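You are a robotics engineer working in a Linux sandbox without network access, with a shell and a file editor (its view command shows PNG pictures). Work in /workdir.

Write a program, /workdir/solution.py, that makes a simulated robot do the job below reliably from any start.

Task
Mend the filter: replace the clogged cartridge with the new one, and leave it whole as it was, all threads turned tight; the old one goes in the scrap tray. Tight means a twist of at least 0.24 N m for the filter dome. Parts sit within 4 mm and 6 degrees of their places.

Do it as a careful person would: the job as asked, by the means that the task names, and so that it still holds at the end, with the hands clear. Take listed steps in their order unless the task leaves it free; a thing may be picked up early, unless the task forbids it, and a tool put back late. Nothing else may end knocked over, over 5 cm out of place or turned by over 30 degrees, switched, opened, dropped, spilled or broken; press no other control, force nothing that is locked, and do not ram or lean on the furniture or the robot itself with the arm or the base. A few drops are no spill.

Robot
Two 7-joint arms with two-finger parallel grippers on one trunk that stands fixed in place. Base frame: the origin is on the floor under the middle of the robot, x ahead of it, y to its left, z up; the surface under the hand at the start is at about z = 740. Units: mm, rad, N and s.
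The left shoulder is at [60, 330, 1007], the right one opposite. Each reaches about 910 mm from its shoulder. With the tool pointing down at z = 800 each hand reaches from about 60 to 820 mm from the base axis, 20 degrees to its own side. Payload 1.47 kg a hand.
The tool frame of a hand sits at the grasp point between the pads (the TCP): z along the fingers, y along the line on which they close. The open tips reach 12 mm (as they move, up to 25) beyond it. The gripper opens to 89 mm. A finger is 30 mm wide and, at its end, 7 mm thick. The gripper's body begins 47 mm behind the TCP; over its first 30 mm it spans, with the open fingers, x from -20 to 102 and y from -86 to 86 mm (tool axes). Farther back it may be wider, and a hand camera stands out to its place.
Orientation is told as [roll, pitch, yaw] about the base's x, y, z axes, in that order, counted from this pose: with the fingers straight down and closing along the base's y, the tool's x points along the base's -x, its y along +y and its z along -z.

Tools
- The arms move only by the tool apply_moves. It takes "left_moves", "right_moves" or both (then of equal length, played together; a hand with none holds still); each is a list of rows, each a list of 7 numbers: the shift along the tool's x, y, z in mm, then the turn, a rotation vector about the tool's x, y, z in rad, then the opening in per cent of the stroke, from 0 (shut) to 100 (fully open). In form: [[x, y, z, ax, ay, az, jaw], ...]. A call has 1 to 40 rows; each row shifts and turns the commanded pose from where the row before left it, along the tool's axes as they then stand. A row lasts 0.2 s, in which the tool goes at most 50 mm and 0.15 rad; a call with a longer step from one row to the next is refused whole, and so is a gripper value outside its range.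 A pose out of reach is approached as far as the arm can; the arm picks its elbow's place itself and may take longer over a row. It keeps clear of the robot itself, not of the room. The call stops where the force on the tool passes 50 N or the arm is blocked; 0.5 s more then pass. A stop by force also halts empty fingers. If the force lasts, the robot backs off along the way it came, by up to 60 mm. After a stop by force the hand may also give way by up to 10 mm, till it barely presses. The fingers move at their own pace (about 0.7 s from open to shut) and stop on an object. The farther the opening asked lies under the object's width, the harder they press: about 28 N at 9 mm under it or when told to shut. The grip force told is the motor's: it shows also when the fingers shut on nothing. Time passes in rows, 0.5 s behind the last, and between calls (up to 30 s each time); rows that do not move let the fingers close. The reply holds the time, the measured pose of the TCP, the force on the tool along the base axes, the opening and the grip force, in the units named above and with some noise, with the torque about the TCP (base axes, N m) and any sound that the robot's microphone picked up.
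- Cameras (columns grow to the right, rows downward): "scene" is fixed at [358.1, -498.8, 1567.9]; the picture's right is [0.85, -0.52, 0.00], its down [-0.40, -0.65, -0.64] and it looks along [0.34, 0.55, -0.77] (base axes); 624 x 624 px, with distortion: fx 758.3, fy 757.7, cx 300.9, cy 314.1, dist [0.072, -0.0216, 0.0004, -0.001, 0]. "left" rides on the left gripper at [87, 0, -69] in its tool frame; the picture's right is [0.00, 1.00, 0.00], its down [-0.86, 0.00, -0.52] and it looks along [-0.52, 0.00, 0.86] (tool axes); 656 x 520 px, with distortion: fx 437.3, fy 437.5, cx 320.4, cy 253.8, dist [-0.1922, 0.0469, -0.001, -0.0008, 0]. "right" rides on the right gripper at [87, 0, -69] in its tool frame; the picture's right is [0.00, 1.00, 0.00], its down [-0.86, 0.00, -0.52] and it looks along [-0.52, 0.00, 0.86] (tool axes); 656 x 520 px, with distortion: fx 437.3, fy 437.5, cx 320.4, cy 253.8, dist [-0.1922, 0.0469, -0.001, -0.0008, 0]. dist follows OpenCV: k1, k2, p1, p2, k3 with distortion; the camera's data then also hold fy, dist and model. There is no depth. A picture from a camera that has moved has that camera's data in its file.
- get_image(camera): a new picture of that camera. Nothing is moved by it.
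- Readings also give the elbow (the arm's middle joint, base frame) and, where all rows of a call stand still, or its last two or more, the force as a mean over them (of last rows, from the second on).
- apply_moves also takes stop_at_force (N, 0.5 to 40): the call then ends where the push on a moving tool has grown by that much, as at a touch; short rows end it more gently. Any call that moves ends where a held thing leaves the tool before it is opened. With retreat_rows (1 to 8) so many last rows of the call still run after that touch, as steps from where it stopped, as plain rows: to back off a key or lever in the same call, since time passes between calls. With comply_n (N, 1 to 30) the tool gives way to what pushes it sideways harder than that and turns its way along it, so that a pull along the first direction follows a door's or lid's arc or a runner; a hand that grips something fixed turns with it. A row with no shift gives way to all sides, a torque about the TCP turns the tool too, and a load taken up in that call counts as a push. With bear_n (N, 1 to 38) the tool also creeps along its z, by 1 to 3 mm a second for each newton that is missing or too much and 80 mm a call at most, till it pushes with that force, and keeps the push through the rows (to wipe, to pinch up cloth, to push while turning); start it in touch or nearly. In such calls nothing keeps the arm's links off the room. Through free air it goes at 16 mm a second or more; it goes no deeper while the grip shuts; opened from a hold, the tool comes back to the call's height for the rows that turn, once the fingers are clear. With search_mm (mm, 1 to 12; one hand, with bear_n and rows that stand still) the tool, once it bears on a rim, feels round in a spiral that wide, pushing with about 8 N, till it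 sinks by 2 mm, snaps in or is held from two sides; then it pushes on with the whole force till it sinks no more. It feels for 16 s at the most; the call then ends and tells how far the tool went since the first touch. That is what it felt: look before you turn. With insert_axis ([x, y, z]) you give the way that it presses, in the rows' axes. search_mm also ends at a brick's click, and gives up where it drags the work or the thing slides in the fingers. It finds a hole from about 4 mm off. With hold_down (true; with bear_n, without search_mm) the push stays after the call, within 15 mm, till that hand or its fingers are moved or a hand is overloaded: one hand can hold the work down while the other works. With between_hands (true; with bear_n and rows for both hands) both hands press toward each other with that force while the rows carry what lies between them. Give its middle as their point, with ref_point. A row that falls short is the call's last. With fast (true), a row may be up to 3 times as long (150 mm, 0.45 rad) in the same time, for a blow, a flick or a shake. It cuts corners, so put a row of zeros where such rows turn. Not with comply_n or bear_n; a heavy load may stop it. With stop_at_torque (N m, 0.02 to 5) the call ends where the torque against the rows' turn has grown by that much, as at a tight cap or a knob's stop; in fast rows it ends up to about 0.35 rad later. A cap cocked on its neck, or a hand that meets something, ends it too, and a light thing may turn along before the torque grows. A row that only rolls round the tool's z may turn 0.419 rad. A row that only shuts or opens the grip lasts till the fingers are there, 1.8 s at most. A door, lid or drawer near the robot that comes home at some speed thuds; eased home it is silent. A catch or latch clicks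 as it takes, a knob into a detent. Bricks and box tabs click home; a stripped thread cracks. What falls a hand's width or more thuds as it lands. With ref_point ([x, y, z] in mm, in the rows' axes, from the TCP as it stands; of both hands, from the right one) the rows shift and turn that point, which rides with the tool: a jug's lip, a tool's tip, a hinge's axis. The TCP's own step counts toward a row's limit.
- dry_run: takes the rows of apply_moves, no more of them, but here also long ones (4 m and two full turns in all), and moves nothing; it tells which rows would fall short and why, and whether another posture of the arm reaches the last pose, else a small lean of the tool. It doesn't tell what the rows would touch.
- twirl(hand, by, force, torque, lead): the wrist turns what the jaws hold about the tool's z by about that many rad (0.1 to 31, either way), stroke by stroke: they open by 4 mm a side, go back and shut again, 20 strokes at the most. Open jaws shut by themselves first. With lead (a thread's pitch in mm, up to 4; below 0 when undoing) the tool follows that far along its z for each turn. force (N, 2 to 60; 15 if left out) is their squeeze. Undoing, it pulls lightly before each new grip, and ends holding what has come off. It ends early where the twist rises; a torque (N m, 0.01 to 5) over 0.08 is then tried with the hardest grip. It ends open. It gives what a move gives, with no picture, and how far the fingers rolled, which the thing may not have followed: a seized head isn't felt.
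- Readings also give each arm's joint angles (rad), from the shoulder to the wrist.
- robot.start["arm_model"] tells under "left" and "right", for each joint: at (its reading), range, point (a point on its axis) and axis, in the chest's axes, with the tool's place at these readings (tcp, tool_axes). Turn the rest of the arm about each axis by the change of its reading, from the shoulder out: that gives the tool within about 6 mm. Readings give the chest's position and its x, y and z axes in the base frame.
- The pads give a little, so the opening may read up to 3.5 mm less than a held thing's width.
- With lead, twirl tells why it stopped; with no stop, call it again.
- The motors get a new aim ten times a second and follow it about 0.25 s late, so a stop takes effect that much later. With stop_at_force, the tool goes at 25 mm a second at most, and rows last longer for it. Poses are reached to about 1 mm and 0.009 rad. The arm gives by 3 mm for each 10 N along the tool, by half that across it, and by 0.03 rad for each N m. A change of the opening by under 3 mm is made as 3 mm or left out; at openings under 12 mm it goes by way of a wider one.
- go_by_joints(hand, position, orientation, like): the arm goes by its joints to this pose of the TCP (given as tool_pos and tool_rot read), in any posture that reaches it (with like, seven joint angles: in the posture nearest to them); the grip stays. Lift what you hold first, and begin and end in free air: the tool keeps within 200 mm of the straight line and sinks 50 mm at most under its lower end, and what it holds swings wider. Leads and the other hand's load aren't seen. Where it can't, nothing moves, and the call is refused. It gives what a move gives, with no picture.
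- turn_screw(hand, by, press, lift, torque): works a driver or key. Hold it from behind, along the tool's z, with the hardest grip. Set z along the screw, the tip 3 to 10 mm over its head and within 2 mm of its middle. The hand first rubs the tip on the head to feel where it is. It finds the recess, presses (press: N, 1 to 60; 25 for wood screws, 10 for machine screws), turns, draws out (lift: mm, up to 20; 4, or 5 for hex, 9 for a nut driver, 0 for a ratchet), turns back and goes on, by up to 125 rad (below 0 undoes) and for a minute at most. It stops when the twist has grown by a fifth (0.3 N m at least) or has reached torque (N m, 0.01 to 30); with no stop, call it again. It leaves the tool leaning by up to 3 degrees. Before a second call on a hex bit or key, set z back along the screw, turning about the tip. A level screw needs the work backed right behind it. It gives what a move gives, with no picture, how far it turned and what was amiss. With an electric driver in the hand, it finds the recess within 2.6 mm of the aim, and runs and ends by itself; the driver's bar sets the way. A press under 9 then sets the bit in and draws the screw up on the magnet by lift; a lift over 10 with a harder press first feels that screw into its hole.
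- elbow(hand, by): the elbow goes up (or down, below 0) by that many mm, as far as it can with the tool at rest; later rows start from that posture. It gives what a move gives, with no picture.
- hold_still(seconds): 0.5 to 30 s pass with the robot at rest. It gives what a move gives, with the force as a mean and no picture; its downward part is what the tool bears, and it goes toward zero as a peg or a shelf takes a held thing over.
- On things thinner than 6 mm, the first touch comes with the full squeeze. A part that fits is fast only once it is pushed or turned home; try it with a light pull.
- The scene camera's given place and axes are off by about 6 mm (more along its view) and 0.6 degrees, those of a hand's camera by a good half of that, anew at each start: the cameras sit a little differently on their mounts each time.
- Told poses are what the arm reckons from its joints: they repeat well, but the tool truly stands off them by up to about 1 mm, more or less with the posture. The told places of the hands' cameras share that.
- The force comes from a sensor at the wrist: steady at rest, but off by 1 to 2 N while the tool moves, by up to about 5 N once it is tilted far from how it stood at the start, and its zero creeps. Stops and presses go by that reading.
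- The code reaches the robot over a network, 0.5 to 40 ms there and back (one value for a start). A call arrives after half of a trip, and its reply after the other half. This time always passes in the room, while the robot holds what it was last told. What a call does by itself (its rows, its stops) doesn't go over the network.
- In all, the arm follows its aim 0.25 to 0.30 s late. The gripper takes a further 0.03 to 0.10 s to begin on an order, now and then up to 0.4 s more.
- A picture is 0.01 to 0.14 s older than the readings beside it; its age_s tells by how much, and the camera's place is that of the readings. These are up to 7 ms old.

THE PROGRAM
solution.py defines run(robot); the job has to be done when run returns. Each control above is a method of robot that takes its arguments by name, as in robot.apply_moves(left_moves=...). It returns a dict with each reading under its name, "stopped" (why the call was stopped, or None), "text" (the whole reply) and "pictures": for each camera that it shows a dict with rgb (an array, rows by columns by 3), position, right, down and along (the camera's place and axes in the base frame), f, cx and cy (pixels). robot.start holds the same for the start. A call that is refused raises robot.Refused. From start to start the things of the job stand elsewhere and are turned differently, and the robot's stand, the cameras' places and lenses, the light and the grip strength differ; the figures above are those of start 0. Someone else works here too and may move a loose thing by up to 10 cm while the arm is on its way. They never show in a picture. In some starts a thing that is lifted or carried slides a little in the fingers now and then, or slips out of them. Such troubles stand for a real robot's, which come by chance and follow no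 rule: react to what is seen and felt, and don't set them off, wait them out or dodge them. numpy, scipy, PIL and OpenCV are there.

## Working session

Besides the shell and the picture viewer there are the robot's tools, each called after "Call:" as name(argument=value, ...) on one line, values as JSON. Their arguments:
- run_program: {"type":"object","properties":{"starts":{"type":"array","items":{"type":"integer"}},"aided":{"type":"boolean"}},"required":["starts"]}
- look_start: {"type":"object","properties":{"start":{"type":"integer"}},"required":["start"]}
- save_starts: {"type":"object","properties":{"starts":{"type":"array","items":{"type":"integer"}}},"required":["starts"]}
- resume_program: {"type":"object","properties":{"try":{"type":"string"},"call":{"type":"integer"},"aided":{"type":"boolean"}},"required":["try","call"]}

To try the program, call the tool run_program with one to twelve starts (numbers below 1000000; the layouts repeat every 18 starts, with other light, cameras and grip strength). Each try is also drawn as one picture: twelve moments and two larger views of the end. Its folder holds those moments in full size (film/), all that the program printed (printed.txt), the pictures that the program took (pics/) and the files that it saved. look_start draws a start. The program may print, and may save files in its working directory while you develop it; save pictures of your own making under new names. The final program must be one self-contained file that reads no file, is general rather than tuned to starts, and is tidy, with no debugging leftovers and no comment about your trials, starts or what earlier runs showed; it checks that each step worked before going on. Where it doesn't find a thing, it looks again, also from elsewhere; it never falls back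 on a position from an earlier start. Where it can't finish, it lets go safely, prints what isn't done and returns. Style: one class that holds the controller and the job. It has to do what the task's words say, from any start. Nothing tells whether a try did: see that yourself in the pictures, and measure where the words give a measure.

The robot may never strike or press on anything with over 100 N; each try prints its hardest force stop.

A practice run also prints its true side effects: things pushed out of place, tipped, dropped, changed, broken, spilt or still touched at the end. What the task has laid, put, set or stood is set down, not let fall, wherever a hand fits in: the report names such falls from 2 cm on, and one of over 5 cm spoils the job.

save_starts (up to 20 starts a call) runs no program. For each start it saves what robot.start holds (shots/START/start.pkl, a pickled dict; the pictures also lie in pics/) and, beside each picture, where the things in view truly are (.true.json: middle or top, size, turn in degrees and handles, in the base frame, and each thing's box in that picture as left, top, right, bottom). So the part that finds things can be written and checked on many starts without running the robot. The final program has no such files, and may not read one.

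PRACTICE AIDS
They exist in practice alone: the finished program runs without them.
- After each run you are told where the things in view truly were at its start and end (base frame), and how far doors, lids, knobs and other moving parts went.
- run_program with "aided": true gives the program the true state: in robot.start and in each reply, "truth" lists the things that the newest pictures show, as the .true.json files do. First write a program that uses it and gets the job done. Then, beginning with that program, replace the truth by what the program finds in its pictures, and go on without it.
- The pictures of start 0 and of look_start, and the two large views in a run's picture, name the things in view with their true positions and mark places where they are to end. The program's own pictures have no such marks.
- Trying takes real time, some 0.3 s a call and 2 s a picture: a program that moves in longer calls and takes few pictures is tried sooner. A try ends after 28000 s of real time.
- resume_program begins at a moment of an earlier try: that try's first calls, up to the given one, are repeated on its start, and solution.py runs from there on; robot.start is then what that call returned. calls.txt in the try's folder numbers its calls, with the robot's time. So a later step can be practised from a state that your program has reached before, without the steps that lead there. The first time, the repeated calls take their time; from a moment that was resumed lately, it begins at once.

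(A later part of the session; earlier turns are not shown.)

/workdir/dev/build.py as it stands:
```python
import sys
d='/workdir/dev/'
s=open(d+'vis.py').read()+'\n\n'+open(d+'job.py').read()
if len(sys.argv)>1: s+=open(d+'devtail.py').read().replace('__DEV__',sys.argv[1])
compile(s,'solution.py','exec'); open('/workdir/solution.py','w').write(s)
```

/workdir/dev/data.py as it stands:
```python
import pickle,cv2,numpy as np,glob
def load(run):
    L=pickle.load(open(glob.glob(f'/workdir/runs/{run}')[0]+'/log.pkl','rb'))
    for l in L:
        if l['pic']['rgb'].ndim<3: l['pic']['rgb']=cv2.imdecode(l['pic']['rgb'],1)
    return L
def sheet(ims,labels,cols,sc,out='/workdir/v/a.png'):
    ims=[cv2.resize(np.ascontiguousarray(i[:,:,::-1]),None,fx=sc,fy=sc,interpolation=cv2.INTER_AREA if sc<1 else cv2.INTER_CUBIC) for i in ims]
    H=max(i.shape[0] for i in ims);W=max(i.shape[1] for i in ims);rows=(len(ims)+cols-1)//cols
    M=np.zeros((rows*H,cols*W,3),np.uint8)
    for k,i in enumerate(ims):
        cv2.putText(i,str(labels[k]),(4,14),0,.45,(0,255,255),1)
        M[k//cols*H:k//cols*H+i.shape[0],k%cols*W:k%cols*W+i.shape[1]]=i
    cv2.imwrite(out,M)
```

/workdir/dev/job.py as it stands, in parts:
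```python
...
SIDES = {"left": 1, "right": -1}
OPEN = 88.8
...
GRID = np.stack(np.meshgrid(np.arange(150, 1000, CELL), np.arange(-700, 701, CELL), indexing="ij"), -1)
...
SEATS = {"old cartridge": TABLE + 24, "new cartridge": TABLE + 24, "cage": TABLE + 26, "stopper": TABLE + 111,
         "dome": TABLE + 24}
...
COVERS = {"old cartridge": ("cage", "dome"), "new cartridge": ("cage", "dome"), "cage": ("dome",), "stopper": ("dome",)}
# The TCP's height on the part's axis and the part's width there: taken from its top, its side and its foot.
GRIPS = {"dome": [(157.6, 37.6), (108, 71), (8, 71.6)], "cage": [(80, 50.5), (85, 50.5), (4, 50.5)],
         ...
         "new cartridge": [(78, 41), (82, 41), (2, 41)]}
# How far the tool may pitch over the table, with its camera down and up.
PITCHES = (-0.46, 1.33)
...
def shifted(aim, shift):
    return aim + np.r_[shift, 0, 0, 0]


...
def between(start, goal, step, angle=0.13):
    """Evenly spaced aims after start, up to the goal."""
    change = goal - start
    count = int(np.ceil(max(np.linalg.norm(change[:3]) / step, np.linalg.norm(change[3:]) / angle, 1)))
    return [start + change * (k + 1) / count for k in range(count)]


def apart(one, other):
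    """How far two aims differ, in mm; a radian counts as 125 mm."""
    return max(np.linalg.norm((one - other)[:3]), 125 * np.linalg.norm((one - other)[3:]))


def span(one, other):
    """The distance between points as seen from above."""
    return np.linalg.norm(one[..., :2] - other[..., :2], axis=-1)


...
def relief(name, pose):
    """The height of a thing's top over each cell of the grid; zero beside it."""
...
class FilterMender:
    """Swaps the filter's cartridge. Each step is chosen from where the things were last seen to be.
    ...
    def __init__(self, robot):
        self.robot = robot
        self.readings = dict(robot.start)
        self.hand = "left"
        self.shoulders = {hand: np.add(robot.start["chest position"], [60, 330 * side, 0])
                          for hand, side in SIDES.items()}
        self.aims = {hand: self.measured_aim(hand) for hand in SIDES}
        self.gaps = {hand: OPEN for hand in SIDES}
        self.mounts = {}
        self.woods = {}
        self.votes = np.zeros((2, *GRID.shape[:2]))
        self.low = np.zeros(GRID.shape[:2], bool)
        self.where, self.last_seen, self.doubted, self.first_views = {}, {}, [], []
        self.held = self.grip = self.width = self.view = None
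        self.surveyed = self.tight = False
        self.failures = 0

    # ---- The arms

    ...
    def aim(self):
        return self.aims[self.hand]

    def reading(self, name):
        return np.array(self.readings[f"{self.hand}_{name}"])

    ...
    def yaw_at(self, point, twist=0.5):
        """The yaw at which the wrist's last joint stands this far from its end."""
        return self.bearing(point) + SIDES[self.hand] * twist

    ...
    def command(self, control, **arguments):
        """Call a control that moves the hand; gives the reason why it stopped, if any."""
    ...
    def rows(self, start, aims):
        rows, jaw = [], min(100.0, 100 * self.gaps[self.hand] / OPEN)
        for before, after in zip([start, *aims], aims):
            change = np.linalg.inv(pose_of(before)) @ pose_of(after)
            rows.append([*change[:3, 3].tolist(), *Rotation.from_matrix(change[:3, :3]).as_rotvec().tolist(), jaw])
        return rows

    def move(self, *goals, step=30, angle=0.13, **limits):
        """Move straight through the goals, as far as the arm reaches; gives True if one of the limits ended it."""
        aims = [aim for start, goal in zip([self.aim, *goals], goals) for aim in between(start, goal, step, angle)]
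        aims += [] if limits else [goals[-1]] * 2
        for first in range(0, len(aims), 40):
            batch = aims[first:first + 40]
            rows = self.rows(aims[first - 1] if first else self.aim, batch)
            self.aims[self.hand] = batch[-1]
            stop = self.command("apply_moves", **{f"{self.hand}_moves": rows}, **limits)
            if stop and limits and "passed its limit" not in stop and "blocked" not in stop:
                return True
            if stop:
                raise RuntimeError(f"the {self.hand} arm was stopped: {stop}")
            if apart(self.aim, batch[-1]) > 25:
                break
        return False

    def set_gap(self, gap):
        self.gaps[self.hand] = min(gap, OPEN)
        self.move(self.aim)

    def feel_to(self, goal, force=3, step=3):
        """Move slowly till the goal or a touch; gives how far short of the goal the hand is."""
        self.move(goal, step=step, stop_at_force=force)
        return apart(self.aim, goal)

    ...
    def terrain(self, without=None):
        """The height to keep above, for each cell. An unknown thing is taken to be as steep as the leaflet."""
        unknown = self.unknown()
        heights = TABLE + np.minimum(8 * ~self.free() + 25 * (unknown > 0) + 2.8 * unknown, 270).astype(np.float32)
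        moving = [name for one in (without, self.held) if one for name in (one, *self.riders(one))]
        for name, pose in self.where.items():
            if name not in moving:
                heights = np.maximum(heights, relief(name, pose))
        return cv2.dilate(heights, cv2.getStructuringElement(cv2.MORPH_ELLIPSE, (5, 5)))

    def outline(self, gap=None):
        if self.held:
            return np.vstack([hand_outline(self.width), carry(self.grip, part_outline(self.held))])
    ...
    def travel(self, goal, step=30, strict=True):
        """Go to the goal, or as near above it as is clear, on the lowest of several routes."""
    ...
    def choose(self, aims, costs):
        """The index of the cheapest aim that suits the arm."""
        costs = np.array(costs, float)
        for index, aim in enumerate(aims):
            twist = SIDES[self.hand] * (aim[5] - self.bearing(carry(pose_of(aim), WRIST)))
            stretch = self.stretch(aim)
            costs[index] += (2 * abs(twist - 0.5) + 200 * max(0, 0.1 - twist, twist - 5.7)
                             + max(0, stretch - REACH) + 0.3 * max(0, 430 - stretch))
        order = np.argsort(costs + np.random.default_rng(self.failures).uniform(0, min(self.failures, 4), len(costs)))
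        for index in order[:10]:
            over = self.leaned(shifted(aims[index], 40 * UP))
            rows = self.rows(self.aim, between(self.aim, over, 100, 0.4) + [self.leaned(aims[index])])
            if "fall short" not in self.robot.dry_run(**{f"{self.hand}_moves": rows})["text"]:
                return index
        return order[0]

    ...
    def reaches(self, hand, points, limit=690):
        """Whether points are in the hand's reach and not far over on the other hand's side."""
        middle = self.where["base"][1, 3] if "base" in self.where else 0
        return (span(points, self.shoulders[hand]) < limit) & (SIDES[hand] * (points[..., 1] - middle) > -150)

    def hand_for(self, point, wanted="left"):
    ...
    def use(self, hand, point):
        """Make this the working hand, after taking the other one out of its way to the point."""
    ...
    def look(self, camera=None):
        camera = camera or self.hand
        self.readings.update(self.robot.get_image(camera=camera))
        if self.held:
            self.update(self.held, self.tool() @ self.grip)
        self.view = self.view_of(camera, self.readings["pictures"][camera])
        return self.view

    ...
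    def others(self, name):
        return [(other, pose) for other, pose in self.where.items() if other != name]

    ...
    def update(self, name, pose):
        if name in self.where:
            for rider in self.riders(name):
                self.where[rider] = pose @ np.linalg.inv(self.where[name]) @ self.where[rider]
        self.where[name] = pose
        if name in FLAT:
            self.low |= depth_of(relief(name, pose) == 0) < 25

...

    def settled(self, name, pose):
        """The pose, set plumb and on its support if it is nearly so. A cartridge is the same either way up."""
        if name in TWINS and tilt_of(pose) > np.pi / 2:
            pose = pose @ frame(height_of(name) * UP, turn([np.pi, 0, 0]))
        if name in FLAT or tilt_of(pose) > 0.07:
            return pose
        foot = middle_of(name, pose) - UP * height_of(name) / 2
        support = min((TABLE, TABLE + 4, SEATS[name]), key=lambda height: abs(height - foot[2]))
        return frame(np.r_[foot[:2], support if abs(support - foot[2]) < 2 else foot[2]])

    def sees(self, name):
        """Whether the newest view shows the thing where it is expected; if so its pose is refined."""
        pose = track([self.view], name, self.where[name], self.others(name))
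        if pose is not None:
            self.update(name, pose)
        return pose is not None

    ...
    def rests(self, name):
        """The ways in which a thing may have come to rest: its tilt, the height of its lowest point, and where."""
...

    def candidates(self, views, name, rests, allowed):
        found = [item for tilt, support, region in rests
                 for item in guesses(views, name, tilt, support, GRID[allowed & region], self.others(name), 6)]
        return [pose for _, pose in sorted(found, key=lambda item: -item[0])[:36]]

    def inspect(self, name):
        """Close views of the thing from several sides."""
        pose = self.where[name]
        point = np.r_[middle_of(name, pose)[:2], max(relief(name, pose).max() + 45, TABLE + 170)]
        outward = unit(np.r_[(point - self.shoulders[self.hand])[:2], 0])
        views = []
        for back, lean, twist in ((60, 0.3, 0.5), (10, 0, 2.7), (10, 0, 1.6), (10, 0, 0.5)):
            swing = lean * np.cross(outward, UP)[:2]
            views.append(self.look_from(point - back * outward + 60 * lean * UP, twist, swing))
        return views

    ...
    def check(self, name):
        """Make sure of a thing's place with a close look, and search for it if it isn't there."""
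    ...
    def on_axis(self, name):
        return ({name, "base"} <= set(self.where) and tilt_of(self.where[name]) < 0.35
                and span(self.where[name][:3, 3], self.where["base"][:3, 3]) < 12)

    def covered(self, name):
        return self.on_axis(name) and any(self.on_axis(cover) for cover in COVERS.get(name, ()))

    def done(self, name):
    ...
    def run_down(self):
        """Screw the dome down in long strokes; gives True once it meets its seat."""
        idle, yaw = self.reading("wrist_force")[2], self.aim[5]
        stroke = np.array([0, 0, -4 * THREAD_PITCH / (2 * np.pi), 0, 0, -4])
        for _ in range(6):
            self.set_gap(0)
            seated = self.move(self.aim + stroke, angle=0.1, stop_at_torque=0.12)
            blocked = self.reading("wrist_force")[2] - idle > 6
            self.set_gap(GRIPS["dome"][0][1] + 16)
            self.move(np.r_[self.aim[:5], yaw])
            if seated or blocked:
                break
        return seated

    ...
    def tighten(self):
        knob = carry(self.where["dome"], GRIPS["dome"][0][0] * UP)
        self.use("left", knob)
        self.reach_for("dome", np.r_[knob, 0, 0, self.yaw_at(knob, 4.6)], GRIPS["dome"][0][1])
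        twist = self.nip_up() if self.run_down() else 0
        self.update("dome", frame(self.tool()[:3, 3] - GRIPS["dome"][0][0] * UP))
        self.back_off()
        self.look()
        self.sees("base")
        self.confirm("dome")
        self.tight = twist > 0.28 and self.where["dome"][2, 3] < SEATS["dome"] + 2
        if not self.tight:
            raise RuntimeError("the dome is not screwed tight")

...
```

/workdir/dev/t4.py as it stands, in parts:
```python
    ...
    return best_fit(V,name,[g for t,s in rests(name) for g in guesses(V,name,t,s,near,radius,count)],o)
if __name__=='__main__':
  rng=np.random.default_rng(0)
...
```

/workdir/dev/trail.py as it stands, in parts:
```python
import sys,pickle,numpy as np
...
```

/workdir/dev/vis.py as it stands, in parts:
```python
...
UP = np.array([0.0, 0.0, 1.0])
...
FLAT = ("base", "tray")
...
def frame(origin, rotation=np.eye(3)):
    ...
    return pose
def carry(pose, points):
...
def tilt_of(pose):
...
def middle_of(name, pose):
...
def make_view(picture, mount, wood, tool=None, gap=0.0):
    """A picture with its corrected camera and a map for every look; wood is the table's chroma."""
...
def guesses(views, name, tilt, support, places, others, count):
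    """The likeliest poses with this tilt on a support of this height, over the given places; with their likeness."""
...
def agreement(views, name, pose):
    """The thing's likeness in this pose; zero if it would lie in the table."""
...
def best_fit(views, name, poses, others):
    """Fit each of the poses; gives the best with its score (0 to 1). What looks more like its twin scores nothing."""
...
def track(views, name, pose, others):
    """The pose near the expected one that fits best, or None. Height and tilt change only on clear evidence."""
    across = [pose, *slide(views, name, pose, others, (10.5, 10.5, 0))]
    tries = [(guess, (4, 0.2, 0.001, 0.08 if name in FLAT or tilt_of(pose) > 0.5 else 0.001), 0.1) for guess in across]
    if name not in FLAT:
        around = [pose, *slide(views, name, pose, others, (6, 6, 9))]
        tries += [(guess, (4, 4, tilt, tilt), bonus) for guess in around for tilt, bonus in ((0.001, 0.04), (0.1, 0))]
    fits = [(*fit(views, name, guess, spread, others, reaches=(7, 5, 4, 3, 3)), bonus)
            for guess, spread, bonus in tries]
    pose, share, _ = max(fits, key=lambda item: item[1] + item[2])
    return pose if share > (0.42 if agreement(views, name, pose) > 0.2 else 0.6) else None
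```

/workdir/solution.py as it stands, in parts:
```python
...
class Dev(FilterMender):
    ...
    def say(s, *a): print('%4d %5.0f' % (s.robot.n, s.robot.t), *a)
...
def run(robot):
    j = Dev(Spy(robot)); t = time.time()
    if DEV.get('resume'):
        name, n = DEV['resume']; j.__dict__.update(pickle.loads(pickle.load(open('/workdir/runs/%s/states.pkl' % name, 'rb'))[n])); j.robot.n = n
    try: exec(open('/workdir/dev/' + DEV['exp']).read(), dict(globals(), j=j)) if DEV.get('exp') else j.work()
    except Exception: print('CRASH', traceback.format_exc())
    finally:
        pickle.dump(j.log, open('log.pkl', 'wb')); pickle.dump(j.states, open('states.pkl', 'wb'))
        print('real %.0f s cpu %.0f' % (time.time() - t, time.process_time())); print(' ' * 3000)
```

```bash
cd /workdir; awk '$1>=807 && $1<=870' runs/023_start55/printed.txt | grep -E "pic|feel|shut|STEP" | grep -v "sees base" | cut -c1-165 | head -34; awk '$1>=1177 && $1<=1260' runs/023_start55/printed.txt | grep -E "pic|feel|shut|STEP|best_fit" | grep -v "sees base" | cut -c1-165 | head -24; cd dev; python3 trail.py 023_start55 stopper 240-460 | cut -c1-900
```

```text
 807  1816   pic323 sees new cartridge True sh 0.77/0.77 ag 0.88 at [436.8, 48.2, 764.1] tilt 0.0 moved [-0.2, -0.2, 0.1] ERR [-0.2, 0.2, 0.2] tilt 0/180
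 807  1816 STEP mount cage
 810  1822   pic324 sees cage True sh 0.56/0.65 ag 0.39 at [413.0, 393.7, 765.4] tilt 90.1 moved [-0.0, 0.2, -0.1] ERR [-0.1, 0.2, -0.7] tilt 90/90
 811  1825   feel [406.3, 478.6, 766.4] short 0.6 F [0.4, 0.8, 0.6] 
 812  1825   pic325 sees cage True sh 0.54/0.57 ag 0.24 at [412.7, 393.9, 765.4] tilt 90.1 moved [-0.3, 0.1, -0.0] ERR [-0.4, 0.3, -0.7] tilt 90/90
 816  1830   shut 50.3 [405.5, 479.2, 766.4, -0.3, -0.02, 1.65] F [0.3, 0.5, 0.7]
 817  1832   feel [405.4, 479.0, 778.7] short 0.4 F [0.1, 0.6, 0.1] foot [412.5, 393.7, 777.7]
 819  1834   pic326 sees cage False sh 0.49/0.57 ag 0.13 at [412.6, 393.6, 794.2] tilt 90.1 moved [0.0, 0.0, 0.0] ERR [-0.6, 1.0, 0.1] tilt 90/90
 822  1840   pic327 sees cage True sh 0.38/0.52 ag 0.26 at [381.6, 384.8, 793.8] tilt 88.9 moved [0.0, 0.1, -1.1] ERR [0.1, 0.6, -0.3] tilt 89/89
 824  1845   feel [421.5, 460.9, 766.3] short 8.4 F [0.4, 1.0, 1.0] foot [381.8, 385.1, 765.6]
 828  1849   pic328 sees cage True sh 0.67/0.71 ag 0.40 at [386.8, 381.8, 765.4] tilt 89.9 moved [5.0, -3.3, -0.2] ERR [0.4, 0.6, -0.5] tilt 90/90
 828  1849 STEP mount cage
 831  1852   pic329 sees cage True sh 0.59/0.68 ag 0.40 at [386.7, 381.9, 765.3] tilt 89.9 moved [-0.1, 0.1, -0.1] ERR [0.3, 0.7, -0.6] tilt 90/90
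 832  1855   feel [426.6, 457.2, 765.6] short 0.3 F [0.6, 0.7, 0.1] 
 833  1855   pic330 sees cage True sh 0.57/0.60 ag 0.30 at [387.1, 381.6, 765.4] tilt 89.9 moved [0.4, -0.3, 0.1] ERR [0.7, 0.5, -0.5] tilt 90/90
 834  1856   shut 50.3 [426.4, 457.3, 765.8, -0.15, 0.08, 1.09] F [0.4, 0.7, 0.2]
 835  1858   feel [426.7, 457.1, 777.9] short 0.4 F [0.5, 0.9, -0.4] foot [386.9, 381.7, 777.4]
 837  1860   pic331 sees cage True sh 0.58/0.58 ag 0.27 at [386.8, 381.8, 793.6] tilt 89.8 moved [0.1, -0.3, -0.1] ERR [0.3, 0.6, -0.2] tilt 90/90
 840  1862   pic332 sees cage True sh 0.59/0.59 ag 0.30 at [350.4, 393.3, 794.9] tilt 90.2 moved [0.2, -0.2, -0.0] ERR [0.5, 0.8, -0.2] tilt 90/90
 842  1867   feel [409.7, 454.7, 765.7] short 8.0 F [0.5, 0.9, 0.1] foot [350.6, 392.9, 765.1]
 846  1872   pic333 sees cage True sh 0.57/0.58 ag 0.28 at [352.8, 390.8, 765.3] tilt 89.8 moved [2.1, -2.1, 0.2] ERR [-0.0, 0.2, -0.5] tilt 90/90
 846  1872 STEP mount cage
 849  1874   pic334 sees cage True sh 0.68/0.75 ag 0.25 at [353.0, 390.7, 765.3] tilt 89.8 moved [0.3, -0.2, 0.0] ERR [0.2, 0.1, -0.5] tilt 90/90
 850  1877   feel [411.8, 451.9, 766.5] short 0.7 F [0.4, 0.9, 0.2] 
 851  1877   pic335 sees cage False sh 0.46/0.47 ag 0.17 at [353.0, 390.7, 765.3] tilt 89.8 moved [0.0, 0.0, 0.0] ERR [0.2, 0.1, -0.5] tilt 90/90
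 853  1880   shut 49.6 [411.9, 452.0, 766.6, -0.22, 0.21, 0.8] F [0.4, 0.8, 0.2]
 854  1881   feel [412.6, 451.6, 778.8] short 0.8 F [0.4, 1.0, -0.4] foot [353.6, 390.4, 777.3]
 856  1883   pic336 sees cage False sh 0.40/0.55 ag 0.09 at [352.7, 390.6, 794.3] tilt 89.8 moved [0.0, 0.0, 0.0] ERR [-0.2, 0.1, 0.5] tilt 90/90
 859  1889   pic337 sees cage False sh 0.41/0.52 ag 0.08 at [345.4, 393.7, 794.0] tilt 89.8 moved [0.0, 0.0, 0.0] ERR [0.5, 0.2, 0.2] tilt 90/90
 861  1897   feel [404.0, 454.6, 766.6] short 8.2 F [0.1, 0.9, 0.9] foot [345.0, 393.4, 765.1]
 865  1901   pic338 sees cage True sh 0.66/0.68 ag 0.40 at [348.6, 389.5, 765.0] tilt 89.7 moved [3.6, -3.9, -0.1] ERR [0.7, -0.1, -0.7] tilt 90/90
 865  1901 STEP mount cage
 868  1904   pic339 sees cage True sh 0.73/0.73 ag 0.41 at [348.8, 389.6, 765.0] tilt 89.7 moved [0.3, 0.1, -0.0] ERR [1.0, 0.0, -0.8] tilt 90/90
 869  1906   feel [407.1, 451.1, 766.8] short 1.0 F [0.6, 0.8, 0.0] 
1177  2399   pic417 sees cage True sh 0.78/0.79 ag 0.68 at [436.7, 47.5, 766.0] tilt 0.0 moved [-0.4, -0.2, 0.0] ERR [-0.3, 0.5, 0.7] tilt 0/0
1177  2399 STEP mount stopper
1181  2408   pic418 sees stopper True sh 0.79/0.88 ag 0.93 at [371.4, -188.2, 740.0] tilt 0.0 moved [-0.3, -0.1, -0.0] ERR [-1.6, 0.8, -0.2] tilt 0/0
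1182  2411   feel [371.3, -187.2, 783.0] short 1.4 F [-0.3, -1.3, -0.3] 
1183  2411   pic419 sees stopper False sh 0.00/0.00 ag 0.00 at [371.4, -188.2, 740.0] tilt 0.0 moved [0.0, 0.0, 0.0] 
1187  2416   shut 0.0 [371.6, -188.1, 782.2, 0.0, 0.0, -0.07] F [-0.4, -1.7, -0.2]
1190  2421 STEP check base
1193  2429 STEP check dome
1195  2432   pic421 sees dome True sh 0.60/0.60 ag 0.79 at [286.6, 244.5, 739.8] tilt 0.0 moved [0.3, 0.1, 0.0] 
1195  2432 STEP check cage
1197  2436   pic422 sees cage True sh 0.78/0.79 ag 0.67 at [436.5, 47.6, 765.9] tilt 0.0 moved [-0.2, 0.0, -0.1] 
1197  2436 STEP check stopper
1200  2444   pic423 sees stopper False sh 0.00/0.00 ag 0.00 at [371.4, -188.2, 740.0] tilt 0.0 moved [0.0, 0.0, 0.0] 
1211  2465  located stopper True pic429 [345.3, -281.2, 768.9] 
1211  2465 STEP check new cartridge
1211  2465 STEP mount stopper
1214  2472   pic430 sees stopper True sh 0.63/0.65 ag 0.87 at [346.2, -280.8, 768.9] tilt 178.8 moved [0.9, 0.4, -0.0] 
1215  2475   feel [346.3, -281.0, 781.5] short 0.5 F [0.3, -0.8, -0.2] 
1216  2475   pic431 sees stopper True sh 0.43/0.67 ag 0.87 at [343.7, -281.2, 766.9] tilt 177.7 moved [-2.4, -0.4, -1.9] 
1218  2478   shut 13.7 [344.7, -280.4, 781.7, -0.18, 0.42, -2.73] F [1.0, -1.3, 2.5]
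1219  2479   feel [344.2, -280.6, 792.5] short 1.3 F [0.5, -0.9, -0.3] foot [343.1, -281.0, 777.7]
1221  2481   pic432 sees stopper True sh 0.70/0.76 ag 0.86 at [343.4, -279.8, 797.8] tilt 178.1 moved [0.2, 1.1, -0.0] ERR [-2.0, 0.0, -1.0] tilt 178/180
1224  2488   pic433 sees stopper True sh 0.60/0.75 ag 0.77 at [276.5, 106.9, 798.7] tilt 90.4 moved [-2.6, -0.4, 2.9] ERR [-1.9, 0.4, 1.6] tilt 90/88
1226  2492   feel [269.1, 109.8, 764.8] short 22.1 F [0.6, -2.6, -0.4] foot [281.2, 107.7, 767.5]
stopper 240(n549):373,-189,754,0,0 432(n1221):345,-280,785,0,180 433(n1224):292,104,797,0,88 434(n1230):275,106,751,0,63 444(n1257):276,107,780,0,63 445(n1260):437,49,909,0,1 446(n1269):437,48,873,0,4 449(n1280):437,48,911,0,4 451(n1292):437,48,872,0,2 454(n1304):436,47,1001,0,2 456(n1320):438,48,872,0,2 459(n1331):438,48,912,0,2
```

```bash
cd /workdir; grep -E "dry_run" runs/023_start55/printed.txt | awk '{n=substr($1,2)+0} n>=807 && n<=830' | cut -c1-260; cat > dev/x1.py <<'E'
j.step='x'
def rep(t): j.say(t, np.round(j.aim,2).tolist(),'F',j.reading('wrist_force').tolist(),'T',j.reading('ft_torque').tolist())
j.check('stopper')
p=carry(j.where['stopper'],27.7*UP)
j.use('left',p)
j.travel(np.r_[p+45*UP,0,0,j.yaw_at(p)])
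j.set_gap(0)
for f in (3,6,10,15,20):
    j.feel_to(np.r_[p[:2],SEATS['stopper']+27.7+25-8,j.aim[3:]],force=f,step=2); rep('push %d'%f)
j.move(shifted(j.aim,45*UP)); j.set_gap(OPEN)
j.look(); j.sees('base'); j.sees('stopper'); j.sees('cage')
E
python3 dev/build.py "dict(verbose=1,resume=('023_start56',646),exp='x1.py',cap=900)"
```

```text
(no output)
```

Call:
resume_program(try="023_start56", call=646, aided=true)

```text
start 56: the program ran to its end; ended at 1436 s after 12 calls; force stops 1, the hardest at 61 N; side effects: none; picture: runs/027_start56/film.png
truly, at the start (base frame, mm): water filter middle [577.0, 86.0, 810.0], turned -126.0 degrees; new cartridge middle [672.0, 311.0, 794.0], turned 123.0 degrees; cartridge cage middle [597.0, 128.0, 816.0], turned -126.0 degrees; filter dome middle [597.0, 128.0, 841.0], turned -126.0 degrees; clogged cartridge middle [597.0, 128.0, 814.0], turned -126.0 degrees; scrap top [729.0, -235.0, 744.0], turned -82.0 degrees; steel dish middle [672.0, 311.0, 745.0], turned -57.0 degrees; teal t-shirt middle [679.0, 583.0, 781.0], its own corners (two of the hem, then the upper outer ends) [[744.0, 583.0, 746.0], [683.0, 581.0, 746.0], [645.0, 677.0, 746.0], [730.0, 502.0, 746.0]], the middle of its top edge [604.0, 612.0, 751.0], 18% lying open
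truly, at the end (base frame, mm): water filter middle [400.0, 48.0, 810.0], turned -90.0 degrees; new cartridge middle [392.0, 94.0, 814.0], turned 89.0 degrees; cartridge cage middle [392.0, 95.0, 816.0], turned -82.0 degrees; sealing stopper middle [392.0, 95.0, 865.0], turned -90.0 degrees; filter dome middle [460.0, 229.0, 816.0], turned -120.0 degrees; clogged cartridge middle [711.0, -230.0, 764.0], turned -144.0 degrees; scrap top [730.0, -237.0, 744.0], turned -82.0 degrees; network plug middle [616.0, -388.0, 746.0], turned 90.0 degrees; network plug middle [616.0, -432.0, 746.0], turned 90.0 degrees; scrap tray middle [730.0, -237.0, 760.0], turned -82.0 degrees; steel dish middle [672.0, 311.0, 745.0], turned -57.0 degrees; power plug middle [618.0, -488.0, 745.0], turned 90.0 degrees; blue network lead middle [748.0, -410.0, 743.0]; power plug middle [618.0, -532.0, 745.0], turned 90.0 degrees
```

```bash
cd /workdir; cut -c1-170 runs/027_start56/printed.txt | grep -v -E "travel|feel" | grep -v '^ *$' | tail -14
```

```text
DEV DROPS {} {}
 648  1420   pic0 sees stopper True sh 0.85/0.86 ag 0.94 at [390.9, 96.2, 860.4] tilt 0.0 moved [-0.3, 1.0, -0.0] ERR [-1.1, 1.2, 0.2] tilt 0/2
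 650  1424   shut 0.0 [391.7, 96.1, 932.9, 0.0, -0.0, -0.12] F [0.6, -0.5, 0.1]
 651  1427 push 3 [391.5, 95.4, 911.8, 0.0, 0.0, -0.12] F [0.3, -0.6, 0.0] T [0.11, 0.06, 0.0]
 652  1429 push 6 [390.9, 96.1, 903.3, 0.0, 0.0, -0.12] F [0.3, -0.1, 0.8] T [0.1, 0.1, 0.0]
 653  1430 push 10 [391.1, 95.9, 903.3, 0.0, 0.0, -0.12] F [0.8, -0.3, 0.4] T [0.11, 0.13, -0.01]
 654  1432 push 15 [391.4, 95.8, 903.3, 0.0, 0.0, -0.12] F [-2.4, 1.2, 13.4] T [0.16, 0.33, -0.01]
 655  1433 push 20 [392.6, 95.0, 903.5, 0.0, 0.0, -0.12] F [-5.8, 2.8, 28.0] T [0.23, 0.56, -0.02]
 656  1434     cmd apply_moves at [390.5, 97.1, 932.9, -0.0, -0.0, -0.11] miss [-2.1, 2.1, -15.6, -0.002, -0.002, 0.005] F [0.6, -0.6, -0.6] T [0.11, 0.12, 0.0] gap 0.0 e
 658  1436   pic1 sees base True sh 0.68/0.68 ag 0.86 at [391.7, 95.4, 739.6] tilt 0.0 moved [0.5, 0.1, -0.0] ERR [0.6, 1.3, -0.4] tilt 0/0
 658  1436   pic1 sees stopper True sh 0.42/0.89 ag 0.95 at [391.7, 95.5, 850.5] tilt 0.0 moved [0.3, -0.8, -9.8] ERR [-0.3, 0.5, -0.6] tilt 0/0
 658  1436   pic1 sees cage True sh 0.70/0.71 ag 0.61 at [391.5, 96.2, 766.0] tilt 0.0 moved [-0.4, 0.1, 0.0] ERR [-0.4, 1.2, 0.7] tilt 0/0
real 50 s cpu 2
```

```bash
cd /workdir
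python3 - <<'E'
import re,glob,numpy as np,collections
S=collections.defaultdict(list)
for f in glob.glob('/workdir/runs/02[0-3]_*/printed.txt'):
    for l in open(f):
        m=re.search(r'sees (.*) (True|False) sh ([\d.]+)/([\d.]+) ag ([\d.]+) at .* ERR \[(.*)\] tilt (\d+)/(\d+)',l)
        if not m: continue
        e=np.array([float(x) for x in m[6].split(',')]); n=m[1]
        if n=='cage' and e[2]<-30: e[2]=0
        S[n,'good' if np.linalg.norm(e)<(7 if n=='base' else 5) else 'bad',m[2]].append((float(m[4]),float(m[5]),f[14:25],l.split()[2]))
for k in sorted(S):
    a=np.array([x[:2] for x in S[k]]); 
    print(k,len(a),'share',np.percentile(a[:,0],[0,2,10,50,100]).round(2),'ag',np.percentile(a[:,1],[0,2,10,50,100]).round(2), [x for x in S[k]][:3] if k[1:]==('bad','True') else '')
E
```

```text
('base', 'bad', 'False') 25 share [0.01 0.01 0.03 0.18 0.41] ag [0.   0.   0.09 0.34 0.72] 
('base', 'bad', 'True') 9 share [0.45 0.45 0.45 0.47 0.5 ] ag [0.26 0.27 0.33 0.36 0.37] [(0.45, 0.37, '023_start60', 'pic36'), (0.46, 0.37, '023_start60', 'pic49'), (0.45, 0.37, '023_start60', 'pic57')]
('base', 'good', 'True') 361 share [0.45 0.5  0.61 0.75 0.94] ag [0.28 0.47 0.59 0.73 0.99] 
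('cage', 'bad', 'False') 33 share [0.12 0.13 0.18 0.26 0.44] ag [0.07 0.07 0.23 0.34 0.69] 
('cage', 'bad', 'True') 6 share [0.46 0.46 0.48 0.54 0.59] ag [0.44 0.44 0.46 0.5  0.82] [(0.54, 0.82, '023_start57', 'pic213'), (0.59, 0.5, '023_start56', 'pic286'), (0.54, 0.48, '023_start56', 'pic306')]
('cage', 'good', 'False') 35 share [0.37 0.41 0.44 0.55 0.8 ] ag [0.04 0.07 0.09 0.14 0.56] 
('cage', 'good', 'True') 390 share [0.46 0.54 0.59 0.68 0.96] ag [0.   0.21 0.32 0.56 1.  ] 
('dome', 'bad', 'False') 1 share [0.04 0.04 0.04 0.04 0.04] ag [0. 0. 0. 0. 0.] 
('dome', 'good', 'True') 340 share [0.46 0.56 0.61 0.73 0.89] ag [0.49 0.67 0.71 0.78 0.96] 
('new cartridge', 'bad', 'False') 6 share [0.09 0.1  0.14 0.3  0.39] ag [0.26 0.26 0.28 0.34 0.53] 
('new cartridge', 'bad', 'True') 1 share [0.84 0.84 0.84 0.84 0.84] ag [0.55 0.55 0.55 0.55 0.55] [(0.84, 0.55, '021_start5/', 'pic35')]
('new cartridge', 'good', 'False') 3 share [0.29 0.29 0.3  0.35 0.36] ag [0.3  0.3  0.3  0.3  0.31] 
('new cartridge', 'good', 'True') 221 share [0.48 0.58 0.68 0.79 0.91] ag [0.29 0.37 0.59 0.82 1.  ] 
('old cartridge', 'bad', 'False') 6 share [0.26 0.26 0.27 0.52 0.66] ag [0.   0.   0.   0.   0.48] 
('old cartridge', 'good', 'False') 6 share [0.37 0.37 0.38 0.42 0.7 ] ag [0.   0.   0.   0.24 0.27] 
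('old cartridge', 'good', 'True') 218 share [0.67 0.71 0.75 0.85 0.98] ag [0.42 0.49 0.57 0.8  0.98] 
('stopper', 'bad', 'False') 6 share [0.04 0.04 0.06 0.15 0.17] ag [0.   0.   0.   0.14 0.26] 
('stopper', 'good', 'True') 176 share [0.57 0.61 0.67 0.86 0.97] ag [0.52 0.63 0.72 0.93 1.  ] 
('tray', 'good', 'True') 49 share [0.79 0.81 0.85 0.92 0.99] ag [0.5  0.57 0.69 0.91 0.97] 
```

```bash
cd /workdir/dev; cp job.py job_c4.py; cp vis.py vis_c4.py; python3 - <<'E'
s=open('vis.py').read()
s=s.replace("""    return pose if share > (0.42 if agreement(views, name, pose) > 0.2 else 0.6) else None""",
"""    colours = agreement(views, name, pose)
    needed = max(0.42, 0.95 - colours) if name in FLAT else 0.42 if colours > 0.2 else 0.5 if name == "cage" else 0.6
    return pose if share > needed else None""")
open('vis.py','w').write(s)

s=open('job.py').read()
def rep(a,b,n=1):
    global s
    assert s.count(a)>=1,a
    s=s.replace(a,b)
def block(start,end,new):
    global s
    a=s.index(start); b=s.index(end,a); s=s[:a]+new+s[b:]

block("# The TCP's height on the part's axis","# How far the tool may pitch",
'''# The TCP's heights on the part's axis and the part's width there: taken from its top, its side and its foot.
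KNOB_HEIGHT, KNOB_WIDTH = 157.6, 37.6
CARTRIDGE_GRIPS = [([78], 41), ([82, 55], 41), ([], 41)]
GRIPS = {"dome": [([KNOB_HEIGHT], KNOB_WIDTH), ([108, 75, 35], 71), ([8], 71.6)],
         "cage": [([80], 50.5), ([85, 60, 25], 50.5), ([4], 50.5)],
         "stopper": [([42], 27), ([29], 27), ([-13], 12.6)],
         "old cartridge": CARTRIDGE_GRIPS, "new cartridge": CARTRIDGE_GRIPS}
''')
rep('GRIPS["dome"][0][0]','KNOB_HEIGHT'); rep('GRIPS["dome"][0][1]','KNOB_WIDTH')
rep("""        self.failures = 0
""","""        self.failures = 0
        self.chance = np.random.default_rng(0)
""")
rep("""        order = np.argsort(costs + np.random.default_rng(self.failures).uniform(0, min(self.failures, 4), len(costs)))
""","""        order = np.argsort(costs + self.chance.uniform(0, 3 * self.failures, len(costs)))
""")

block('''        aims = [aim for start, goal in zip([self.aim, *goals], goals)''','    def set_gap',
'''        path = [self.aim]
        for goal in (*goals, *goals[-1:] * (0 if limits else 2)):
            path += between(path[-1], goal, step, angle)
        for first in range(1, len(path), 40):
            batch = path[first:first + 40]
            stop = self.follow(path[first - 1] if first > 1 else self.aim, batch, **limits)
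            if stop and limits and "passed its limit" not in stop and "blocked" not in stop:
                return True
            if stop:
                self.failures += 3
                retreat = path[max(0, np.argmin([apart(self.aim, aim) for aim in path]) - 3)]
                self.follow(self.aim, between(self.aim, retreat, 15))
                raise RuntimeError(f"the {self.hand} arm was stopped: {stop}")
            if apart(self.aim, batch[-1]) > 25:
                break
        return False

''')
rep('''    def move(self, *goals''','''    def follow(self, start, aims, **limits):
        self.aims[self.hand] = aims[-1]
        return self.command("apply_moves", **{f"{self.hand}_moves": self.rows(start, aims)}, **limits)

    def move(self, *goals''')

rep('''                heights = np.maximum(heights, relief(name, pose))
''','''                heights = np.maximum(heights, relief(name, pose))
        for name in set(self.lost()) - {"stopper"}:
            for place in (self.last_seen[name], self.where["base"][:3, 3]):
                heights = np.maximum(heights, relief(name, frame(np.r_[place[:2], SEATS[name] + 15])))
''')
rep('''        """The height to keep above, for each cell. An unknown thing is taken to be as steep as the leaflet."""
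''','''        """The height to keep above, for each cell.

        An unknown thing is taken to be as steep as the leaflet; a lost part, to stand where it was or on the filter."""
''')
rep('''        """Whether points are in the hand's reach and not far over on the other hand's side."""
        middle = self.where["base"][1, 3] if "base" in self.where else 0
        return (span(points, self.shoulders[hand]) < limit) & (SIDES[hand] * (points[..., 1] - middle) > -150)
''','''        """Whether points are in the hand's reach, not far over on the other hand's side, and not beyond the tray."""
        middle = self.where["base"][1, 3] if "base" in self.where else 0
        end = self.where["tray"][1, 3] - 110 if "tray" in self.where else -np.inf
        across = points[..., 1]
        return (span(points, self.shoulders[hand]) < limit) & (SIDES[hand] * (across - middle) > -130) & (across > end)
''')
rep('''    def settled(self''','''    def lost(self):
        return [name for name in reversed(SEATS) if self.surveyed and name not in self.where]

    def settled(self''')
block('    def candidates(self','    def inspect','''    def candidates(self, views, name, rests, allowed):
        screens = [(other, pose) for other, pose in self.others(name) if name not in COVERS.get(other, ())]
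        found = [item for tilt, support, region in rests
                 for item in guesses(views, name, tilt, support, GRID[allowed & region], screens, 6)]
        return [pose for _, pose in sorted(found, key=lambda item: -item[0])[:36]]

''')
rep('''        return self.on_axis(name) and any(self.on_axis(cover) for cover in COVERS.get(name, ()))
''','''        return self.on_axis(name) and any(self.on_axis(cover) or cover in self.lost() for cover in COVERS.get(name, ()))
''')
open('job.py','w').write(s)
E
cat > w1.py <<'E'
# offline test of the search: wide views and close sets in the logs
import sys,pickle,glob,time,numpy as np
from data import load
exec(open('vis.py').read()); exec(open('job.py').read())
NM = {'dome': 'filter dome', 'cage': 'cartridge cage', 'stopper': 'sealing stopper', 'old cartridge': 'clogged cartridge', 'new cartridge': 'new cartridge', 'tray': 'scrap tray', 'base': 'water filter'}
def ctl(run,n):
    S=pickle.load(open('/workdir/runs/%s/states.pkl'%run,'rb')); k=max(k for k in S if k<n)
    j=FilterMender.__new__(FilterMender); j.__dict__.update(pickle.loads(S[k])); return j
def vw(l): return make_view(l['pic'],np.eye(4) if l['mount'] is None else l['mount'],l['wood'],*(() if l['tool'] is None else (l['tool'],l['gap'])))
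if __name__=='__main__':
  for run in sys.argv[2:]:
    L=load(run); seen={}
    for i,l in enumerate(L):
        if not l['tag'].startswith('check') or l['tool'] is None: continue
        name=l['tag'][6:]
        if name in FLAT: continue
        wide=abs(l['tool'][2,3]-1020)<4 and i+1<len(L) and L[i+1]['cam']=='scene'
        close=i+3<len(L) and l['tool'][2,2]>-0.97 and all(L[i+k]['tag']==l['tag'] and L[i+k]['tool'] is not None for k in range(4)) and name in l['where']
        if not (wide if sys.argv[1]=='wide' else close): continue
        j=ctl(run,l['n']); key=(name,tuple(sorted(j.where)),j.step); seen[key]=seen.get(key,0)+1
        if seen[key]>4: continue
        j.where={k:p for k,p in l['where'].items() if k!=name}
        t=l['truth'].get(NM[name]); t0=time.time()
        if wide:
            V=[vw(l)]; allowed=np.any([j.reaches(one,GRID,770) for one in SIDES],0)
        else:
            V=[vw(x) for x in L[i:i+4]]; allowed=span(GRID,middle_of(name,l['where'][name]))<120
            t=next((x['truth'][NM[name]] for x in L[i:i+4] if NM[name] in x['truth']),None)
        p,q=best_fit(V,name,j.candidates(V,name,j.rests(name),allowed),j.others(name))
        m=None if p is None else middle_of(name,p)
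        e=None if t is None or p is None else np.linalg.norm(m-t['centre'])
        ok=e is not None and e<(12 if wide else 4)
        if p is None and t is None: continue
        print(run[9:],i,name[:7],'OK ' if ok else 'bad','%.2f'%q,'' if p is None else '%s %d'%(m.round().astype(int).tolist(),np.degrees(tilt_of(p))),'T' if t else '',('%d'%t['tilt'] if ok else '%s %d'%([int(x) for x in t['centre']],t['tilt'])) if t else '')
E
(timeout 560 python3 w1.py wide 023_start59 023_start54 023_start57 023_start60 > ../v/w1.txt &  timeout 560 python3 w1.py wide 023_start55 023_start56 023_start58 023_start61 > ../v/w2.txt; wait); cat ../v/w1.txt ../v/w2.txt | awk '$4=="OK" || $5>=0.15' | sort -k3,3 -s | cut -c1-80
```

```text
59 21 cage bad 0.25 [670, 111, 823] 35 T [681, 114, 816] 0
59 31 cage bad 0.34 [764, 109, 765] 89 T [681, 114, 816] 0
59 41 cage bad 0.32 [680, 99, 800] 72 T [681, 114, 816] 0
59 51 cage bad 0.34 [770, 527, 764] 93 T [681, 114, 816] 0
54 21 cage OK  0.37 [624, 86, 824] 18 T 0
54 31 cage bad 0.59 [668, 85, 785] 75 T [616, 83, 816] 0
54 41 cage bad 0.40 [628, 31, 819] 35 T [616, 83, 816] 0
54 51 cage bad 0.31 [724, 468, 773] 105 T [616, 83, 816] 0
54 165 cage bad 0.40 [630, 87, 819] 19 T [616, 83, 816] 0
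54 175 cage bad 0.27 [602, 96, 796] 111 T [616, 83, 816] 0
54 185 cage bad 0.51 [644, 78, 818] 33 T [616, 83, 816] 0
54 195 cage bad 0.29 [713, 470, 777] 80 T [616, 83, 816] 0
54 296 cage bad 0.50 [629, 85, 821] 18 T [617, 83, 816] 0
54 453 cage bad 0.35 [736, 453, 778] 69 T [507, 323, 817] 1
54 463 cage bad 0.42 [506, 323, 851] 19 T [507, 323, 817] 1
54 473 cage bad 0.26 [506, 324, 865] 16 T [507, 323, 817] 1
54 483 cage bad 0.16 [557, 639, 793] 30 T [507, 323, 817] 1
57 98 cage OK  0.36 [435, 184, 765] 92 T 90
55 38 cage bad 0.34 [523, -73, 794] 1 T [497, -61, 816] 0
55 48 cage bad 0.43 [512, -62, 797] 32 T [497, -61, 816] 0
55 58 cage bad 0.24 [715, 164, 802] 34 T [497, -61, 816] 0
55 68 cage bad 0.30 [716, 371, 776] 82 T [497, -61, 816] 0
55 176 cage bad 0.39 [547, -43, 805] 27 T [517, -45, 816] 0
55 253 cage OK  0.56 [409, 444, 765] 89 T 90
55 400 cage OK  0.51 [570, 38, 763] 89 T 90
55 471 cage OK  0.47 [433, 48, 818] 1 T 0
55 481 cage bad 0.51 [470, 50, 808] 33 T [434, 49, 816] 0
55 491 cage bad 0.33 [531, 148, 791] 14 T [434, 49, 816] 0
56 21 cage bad 0.41 [612, 134, 789] 177 T [597, 129, 816] 0
56 31 cage bad 0.49 [645, 126, 790] 172 T [597, 129, 816] 0
56 41 cage bad 0.31 [613, 135, 788] 178 T [597, 129, 816] 0
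56 51 cage bad 0.30 [617, 688, 798] 58 T [597, 129, 816] 0
56 159 cage OK  0.52 [606, 129, 812] 5 T 0
56 318 cage bad 0.50 [399, 138, 820] 17 T [388, 133, 816] 0
56 328 cage OK  0.51 [387, 133, 817] 1 T 0
56 338 cage bad 0.24 [832, 239, 797] 46 T [388, 133, 816] 0
56 348 cage bad 0.30 [597, 332, 798] 31 T [388, 133, 816] 0
58 38 cage bad 0.51 [713, 62, 790] 168 T [688, 66, 816] 0
58 48 cage bad 0.52 [776, 63, 771] 91 T [688, 66, 816] 0
58 58 cage bad 0.30 [645, 80, 799] 35 T [688, 66, 816] 0
58 68 cage bad 0.31 [766, 474, 778] 78 T [688, 66, 816] 0
58 178 cage bad 0.52 [702, 70, 818] 18 T [688, 66, 816] 0
57 15 dome OK  0.62 [544, 83, 850] 0 T 0
60 15 dome OK  0.58 [576, 72, 851] 0 T 0
60 113 dome OK  0.67 [451, -231, 776] 90 T 90
55 15 dome OK  0.63 [493, -61, 850] 0 T 0
55 246 dome OK  0.20 [281, 250, 817] 10 T 0
58 15 dome OK  0.72 [686, 61, 850] 0 T 0
61 79 dome OK  0.49 [493, 142, 816] 0 T 0
54 386 new car OK  0.82 [642, 343, 793] 0 T 0
54 525 new car bad 0.20 [520, 427, 796] 29 T [507, 324, 815] 1
54 535 new car bad 0.18 [524, 420, 794] 27 T [507, 324, 815] 1
54 545 new car bad 0.16 [552, 462, 793] 36 T [507, 324, 815] 1
54 555 new car bad 0.11 [528, 612, 793] 36 T [507, 324, 815] 1
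54 575 new car bad 0.20 [521, 427, 795] 29 T [507, 324, 815] 1
54 585 new car bad 0.18 [524, 419, 794] 27 T [507, 324, 815] 1
54 595 new car bad 0.15 [557, 465, 794] 35 T [507, 324, 815] 1
54 605 new car bad 0.11 [540, 617, 796] 36 T [507, 324, 815] 1
55 295 new car OK  0.87 [600, 152, 766] 94 T 86
55 313 new car OK  0.84 [550, 50, 790] 0 T 180
55 543 new car bad 0.35 [741, -81, 797] 39 T [436, 48, 814] 180
55 553 new car bad 0.35 [736, -82, 799] 42 T [436, 48, 814] 180
55 563 new car bad 0.60 [774, -77, 802] 52 T [436, 48, 814] 180
55 573 new car bad 0.15 [590, 351, 795] 15 T [436, 48, 814] 180
55 613 new car bad 0.35 [740, -80, 797] 39 T [436, 48, 814] 180
55 623 new car bad 0.36 [737, -83, 799] 42 T [436, 48, 814] 180
55 633 new car bad 0.61 [771, -74, 797] 44 T [436, 48, 814] 180
55 643 new car bad 0.14 [513, 334, 795] 30 T [436, 48, 814] 180
56 390 new car bad 0.16 [355, 199, 798] 62 T [388, 132, 814] 0
56 400 new car bad 0.13 [381, 174, 778] 64 T [388, 132, 814] 0
56 410 new car bad 0.10 [827, 213, 792] 2 T [388, 132, 814] 0
56 416 new car bad 0.16 [572, 474, 793] 27 T [388, 132, 814] 0
56 440 new car bad 0.13 [759, 19, 795] 11 T [388, 132, 814] 0
56 450 new car bad 0.11 [395, 152, 796] 67 T [388, 132, 814] 0
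56 456 new car bad 0.10 [776, 132, 794] 38 T [388, 132, 814] 0
56 458 new car bad 0.19 [579, 638, 781] 65 T [388, 132, 814] 0
58 268 new car bad 0.81 [676, 369, 794] 0  
61 59 new car OK  0.76 [595, 85, 790] 0 T 0
54 99 old car bad 0.00  T [615, 82, 814] 0
54 109 old car bad 0.11 [644, 79, 824] 12 T [615, 82, 814] 0
54 119 old car bad 0.00  T [615, 82, 814] 0
54 125 old car bad 0.24 [696, 506, 781] 72 T [615, 82, 814] 0
54 233 old car bad 0.00  T [616, 82, 814] 0
54 243 old car bad 0.11 [827, -118, 778] 73 T [616, 82, 814] 0
54 253 old car bad 0.00  T [616, 82, 814] 0
54 263 old car bad 0.27 [697, 506, 780] 73 T [616, 82, 814] 0
60 41 old car OK  0.77 [605, -133, 761] 89 T 90
55 116 old car bad 0.27 [814, -86, 775] 56 T [496, -62, 814] 0
55 126 old car bad 0.44 [818, -84, 778] 61 T [496, -62, 814] 0
55 132 old car bad 0.05 [486, -46, 868] 0 T [496, -62, 814] 0
55 134 old car bad 0.24 [605, 359, 794] 32 T [496, -62, 814] 0
55 184 old car bad 0.14 [815, -88, 773] 55 T [515, -44, 814] 0
55 190 old car bad 0.44 [818, -81, 777] 60 T [515, -44, 814] 0
55 200 old car bad 0.05 [806, -86, 774] 48 T [515, -44, 814] 0
55 206 old car bad 0.26 [620, 358, 794] 38 T [515, -44, 814] 0
56 99 old car bad 0.00  T [597, 129, 814] 0
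56 101 old car bad 0.03 [535, 295, 762] 89 T [597, 129, 814] 0
56 111 old car bad 0.00  T [597, 129, 814] 0
56 113 old car bad 0.30 [656, 513, 794] 37  
56 167 old car bad 0.00  T [597, 128, 814] 0
56 169 old car bad 0.04 [550, 267, 762] 90 T [597, 128, 814] 0
56 179 old car bad 0.00  T [597, 128, 814] 0
56 181 old car bad 0.33 [656, 512, 795] 38 T [597, 128, 814] 0
58 116 old car bad 0.10 [756, 402, 778] 68 T [687, 65, 814] 0
58 126 old car bad 0.35 [626, -1, 792] 42 T [687, 65, 814] 0
58 136 old car bad 0.00  T [687, 65, 814] 0
58 138 old car bad 0.32 [663, 463, 793] 44 T [687, 65, 814] 0
58 186 old car bad 0.12 [753, 403, 777] 68 T [687, 65, 814] 0
58 196 old car bad 0.11 [631, -2, 780] 100 T [687, 65, 814] 0
58 206 old car bad 0.00  T [687, 65, 814] 0
58 208 old car bad 0.31 [764, 640, 773] 65 T [687, 65, 814] 0
58 351 old car OK  0.54 [497, 104, 809] 0 T 0
58 361 old car bad 0.31 [703, 479, 791] 40  
58 371 old car bad 0.40 [626, 535, 796] 43  
58 417 old car bad 0.53 [497, 104, 808] 0  
58 427 old car bad 0.29 [690, 474, 798] 39  
58 437 old car bad 0.27 [625, 549, 798] 44  
61 30 old car OK  0.73 [475, -242, 759] 90 T 90
54 91 stopper OK  0.93 [613, 82, 867] 1 T 0
57 105 stopper bad 0.49 [647, 58, 750] 63  
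57 115 stopper bad 0.56 [673, 87, 748] 64  
57 137 stopper bad 0.39 [599, 94, 772] 60  
57 147 stopper bad 0.45 [414, -22, 752] 68  
57 157 stopper bad 0.49 [574, 96, 754] 84  
57 167 stopper bad 0.49 [607, 660, 752] 57  
57 228 stopper bad 0.39 [533, 91, 877] 83  
57 238 stopper bad 0.52 [671, 61, 749] 64  
55 108 stopper OK  0.95 [494, -62, 867] 2 T 0
55 424 stopper bad 0.85 [342, -279, 752] 9  
55 436 stopper OK  0.78 [274, 106, 751] 79 T 63
56 91 stopper OK  0.88 [596, 130, 867] 2 T 0
58 108 stopper OK  0.88 [685, 65, 867] 1 T 0
58 257 stopper bad 0.52 [557, 72, 753] 2  
```

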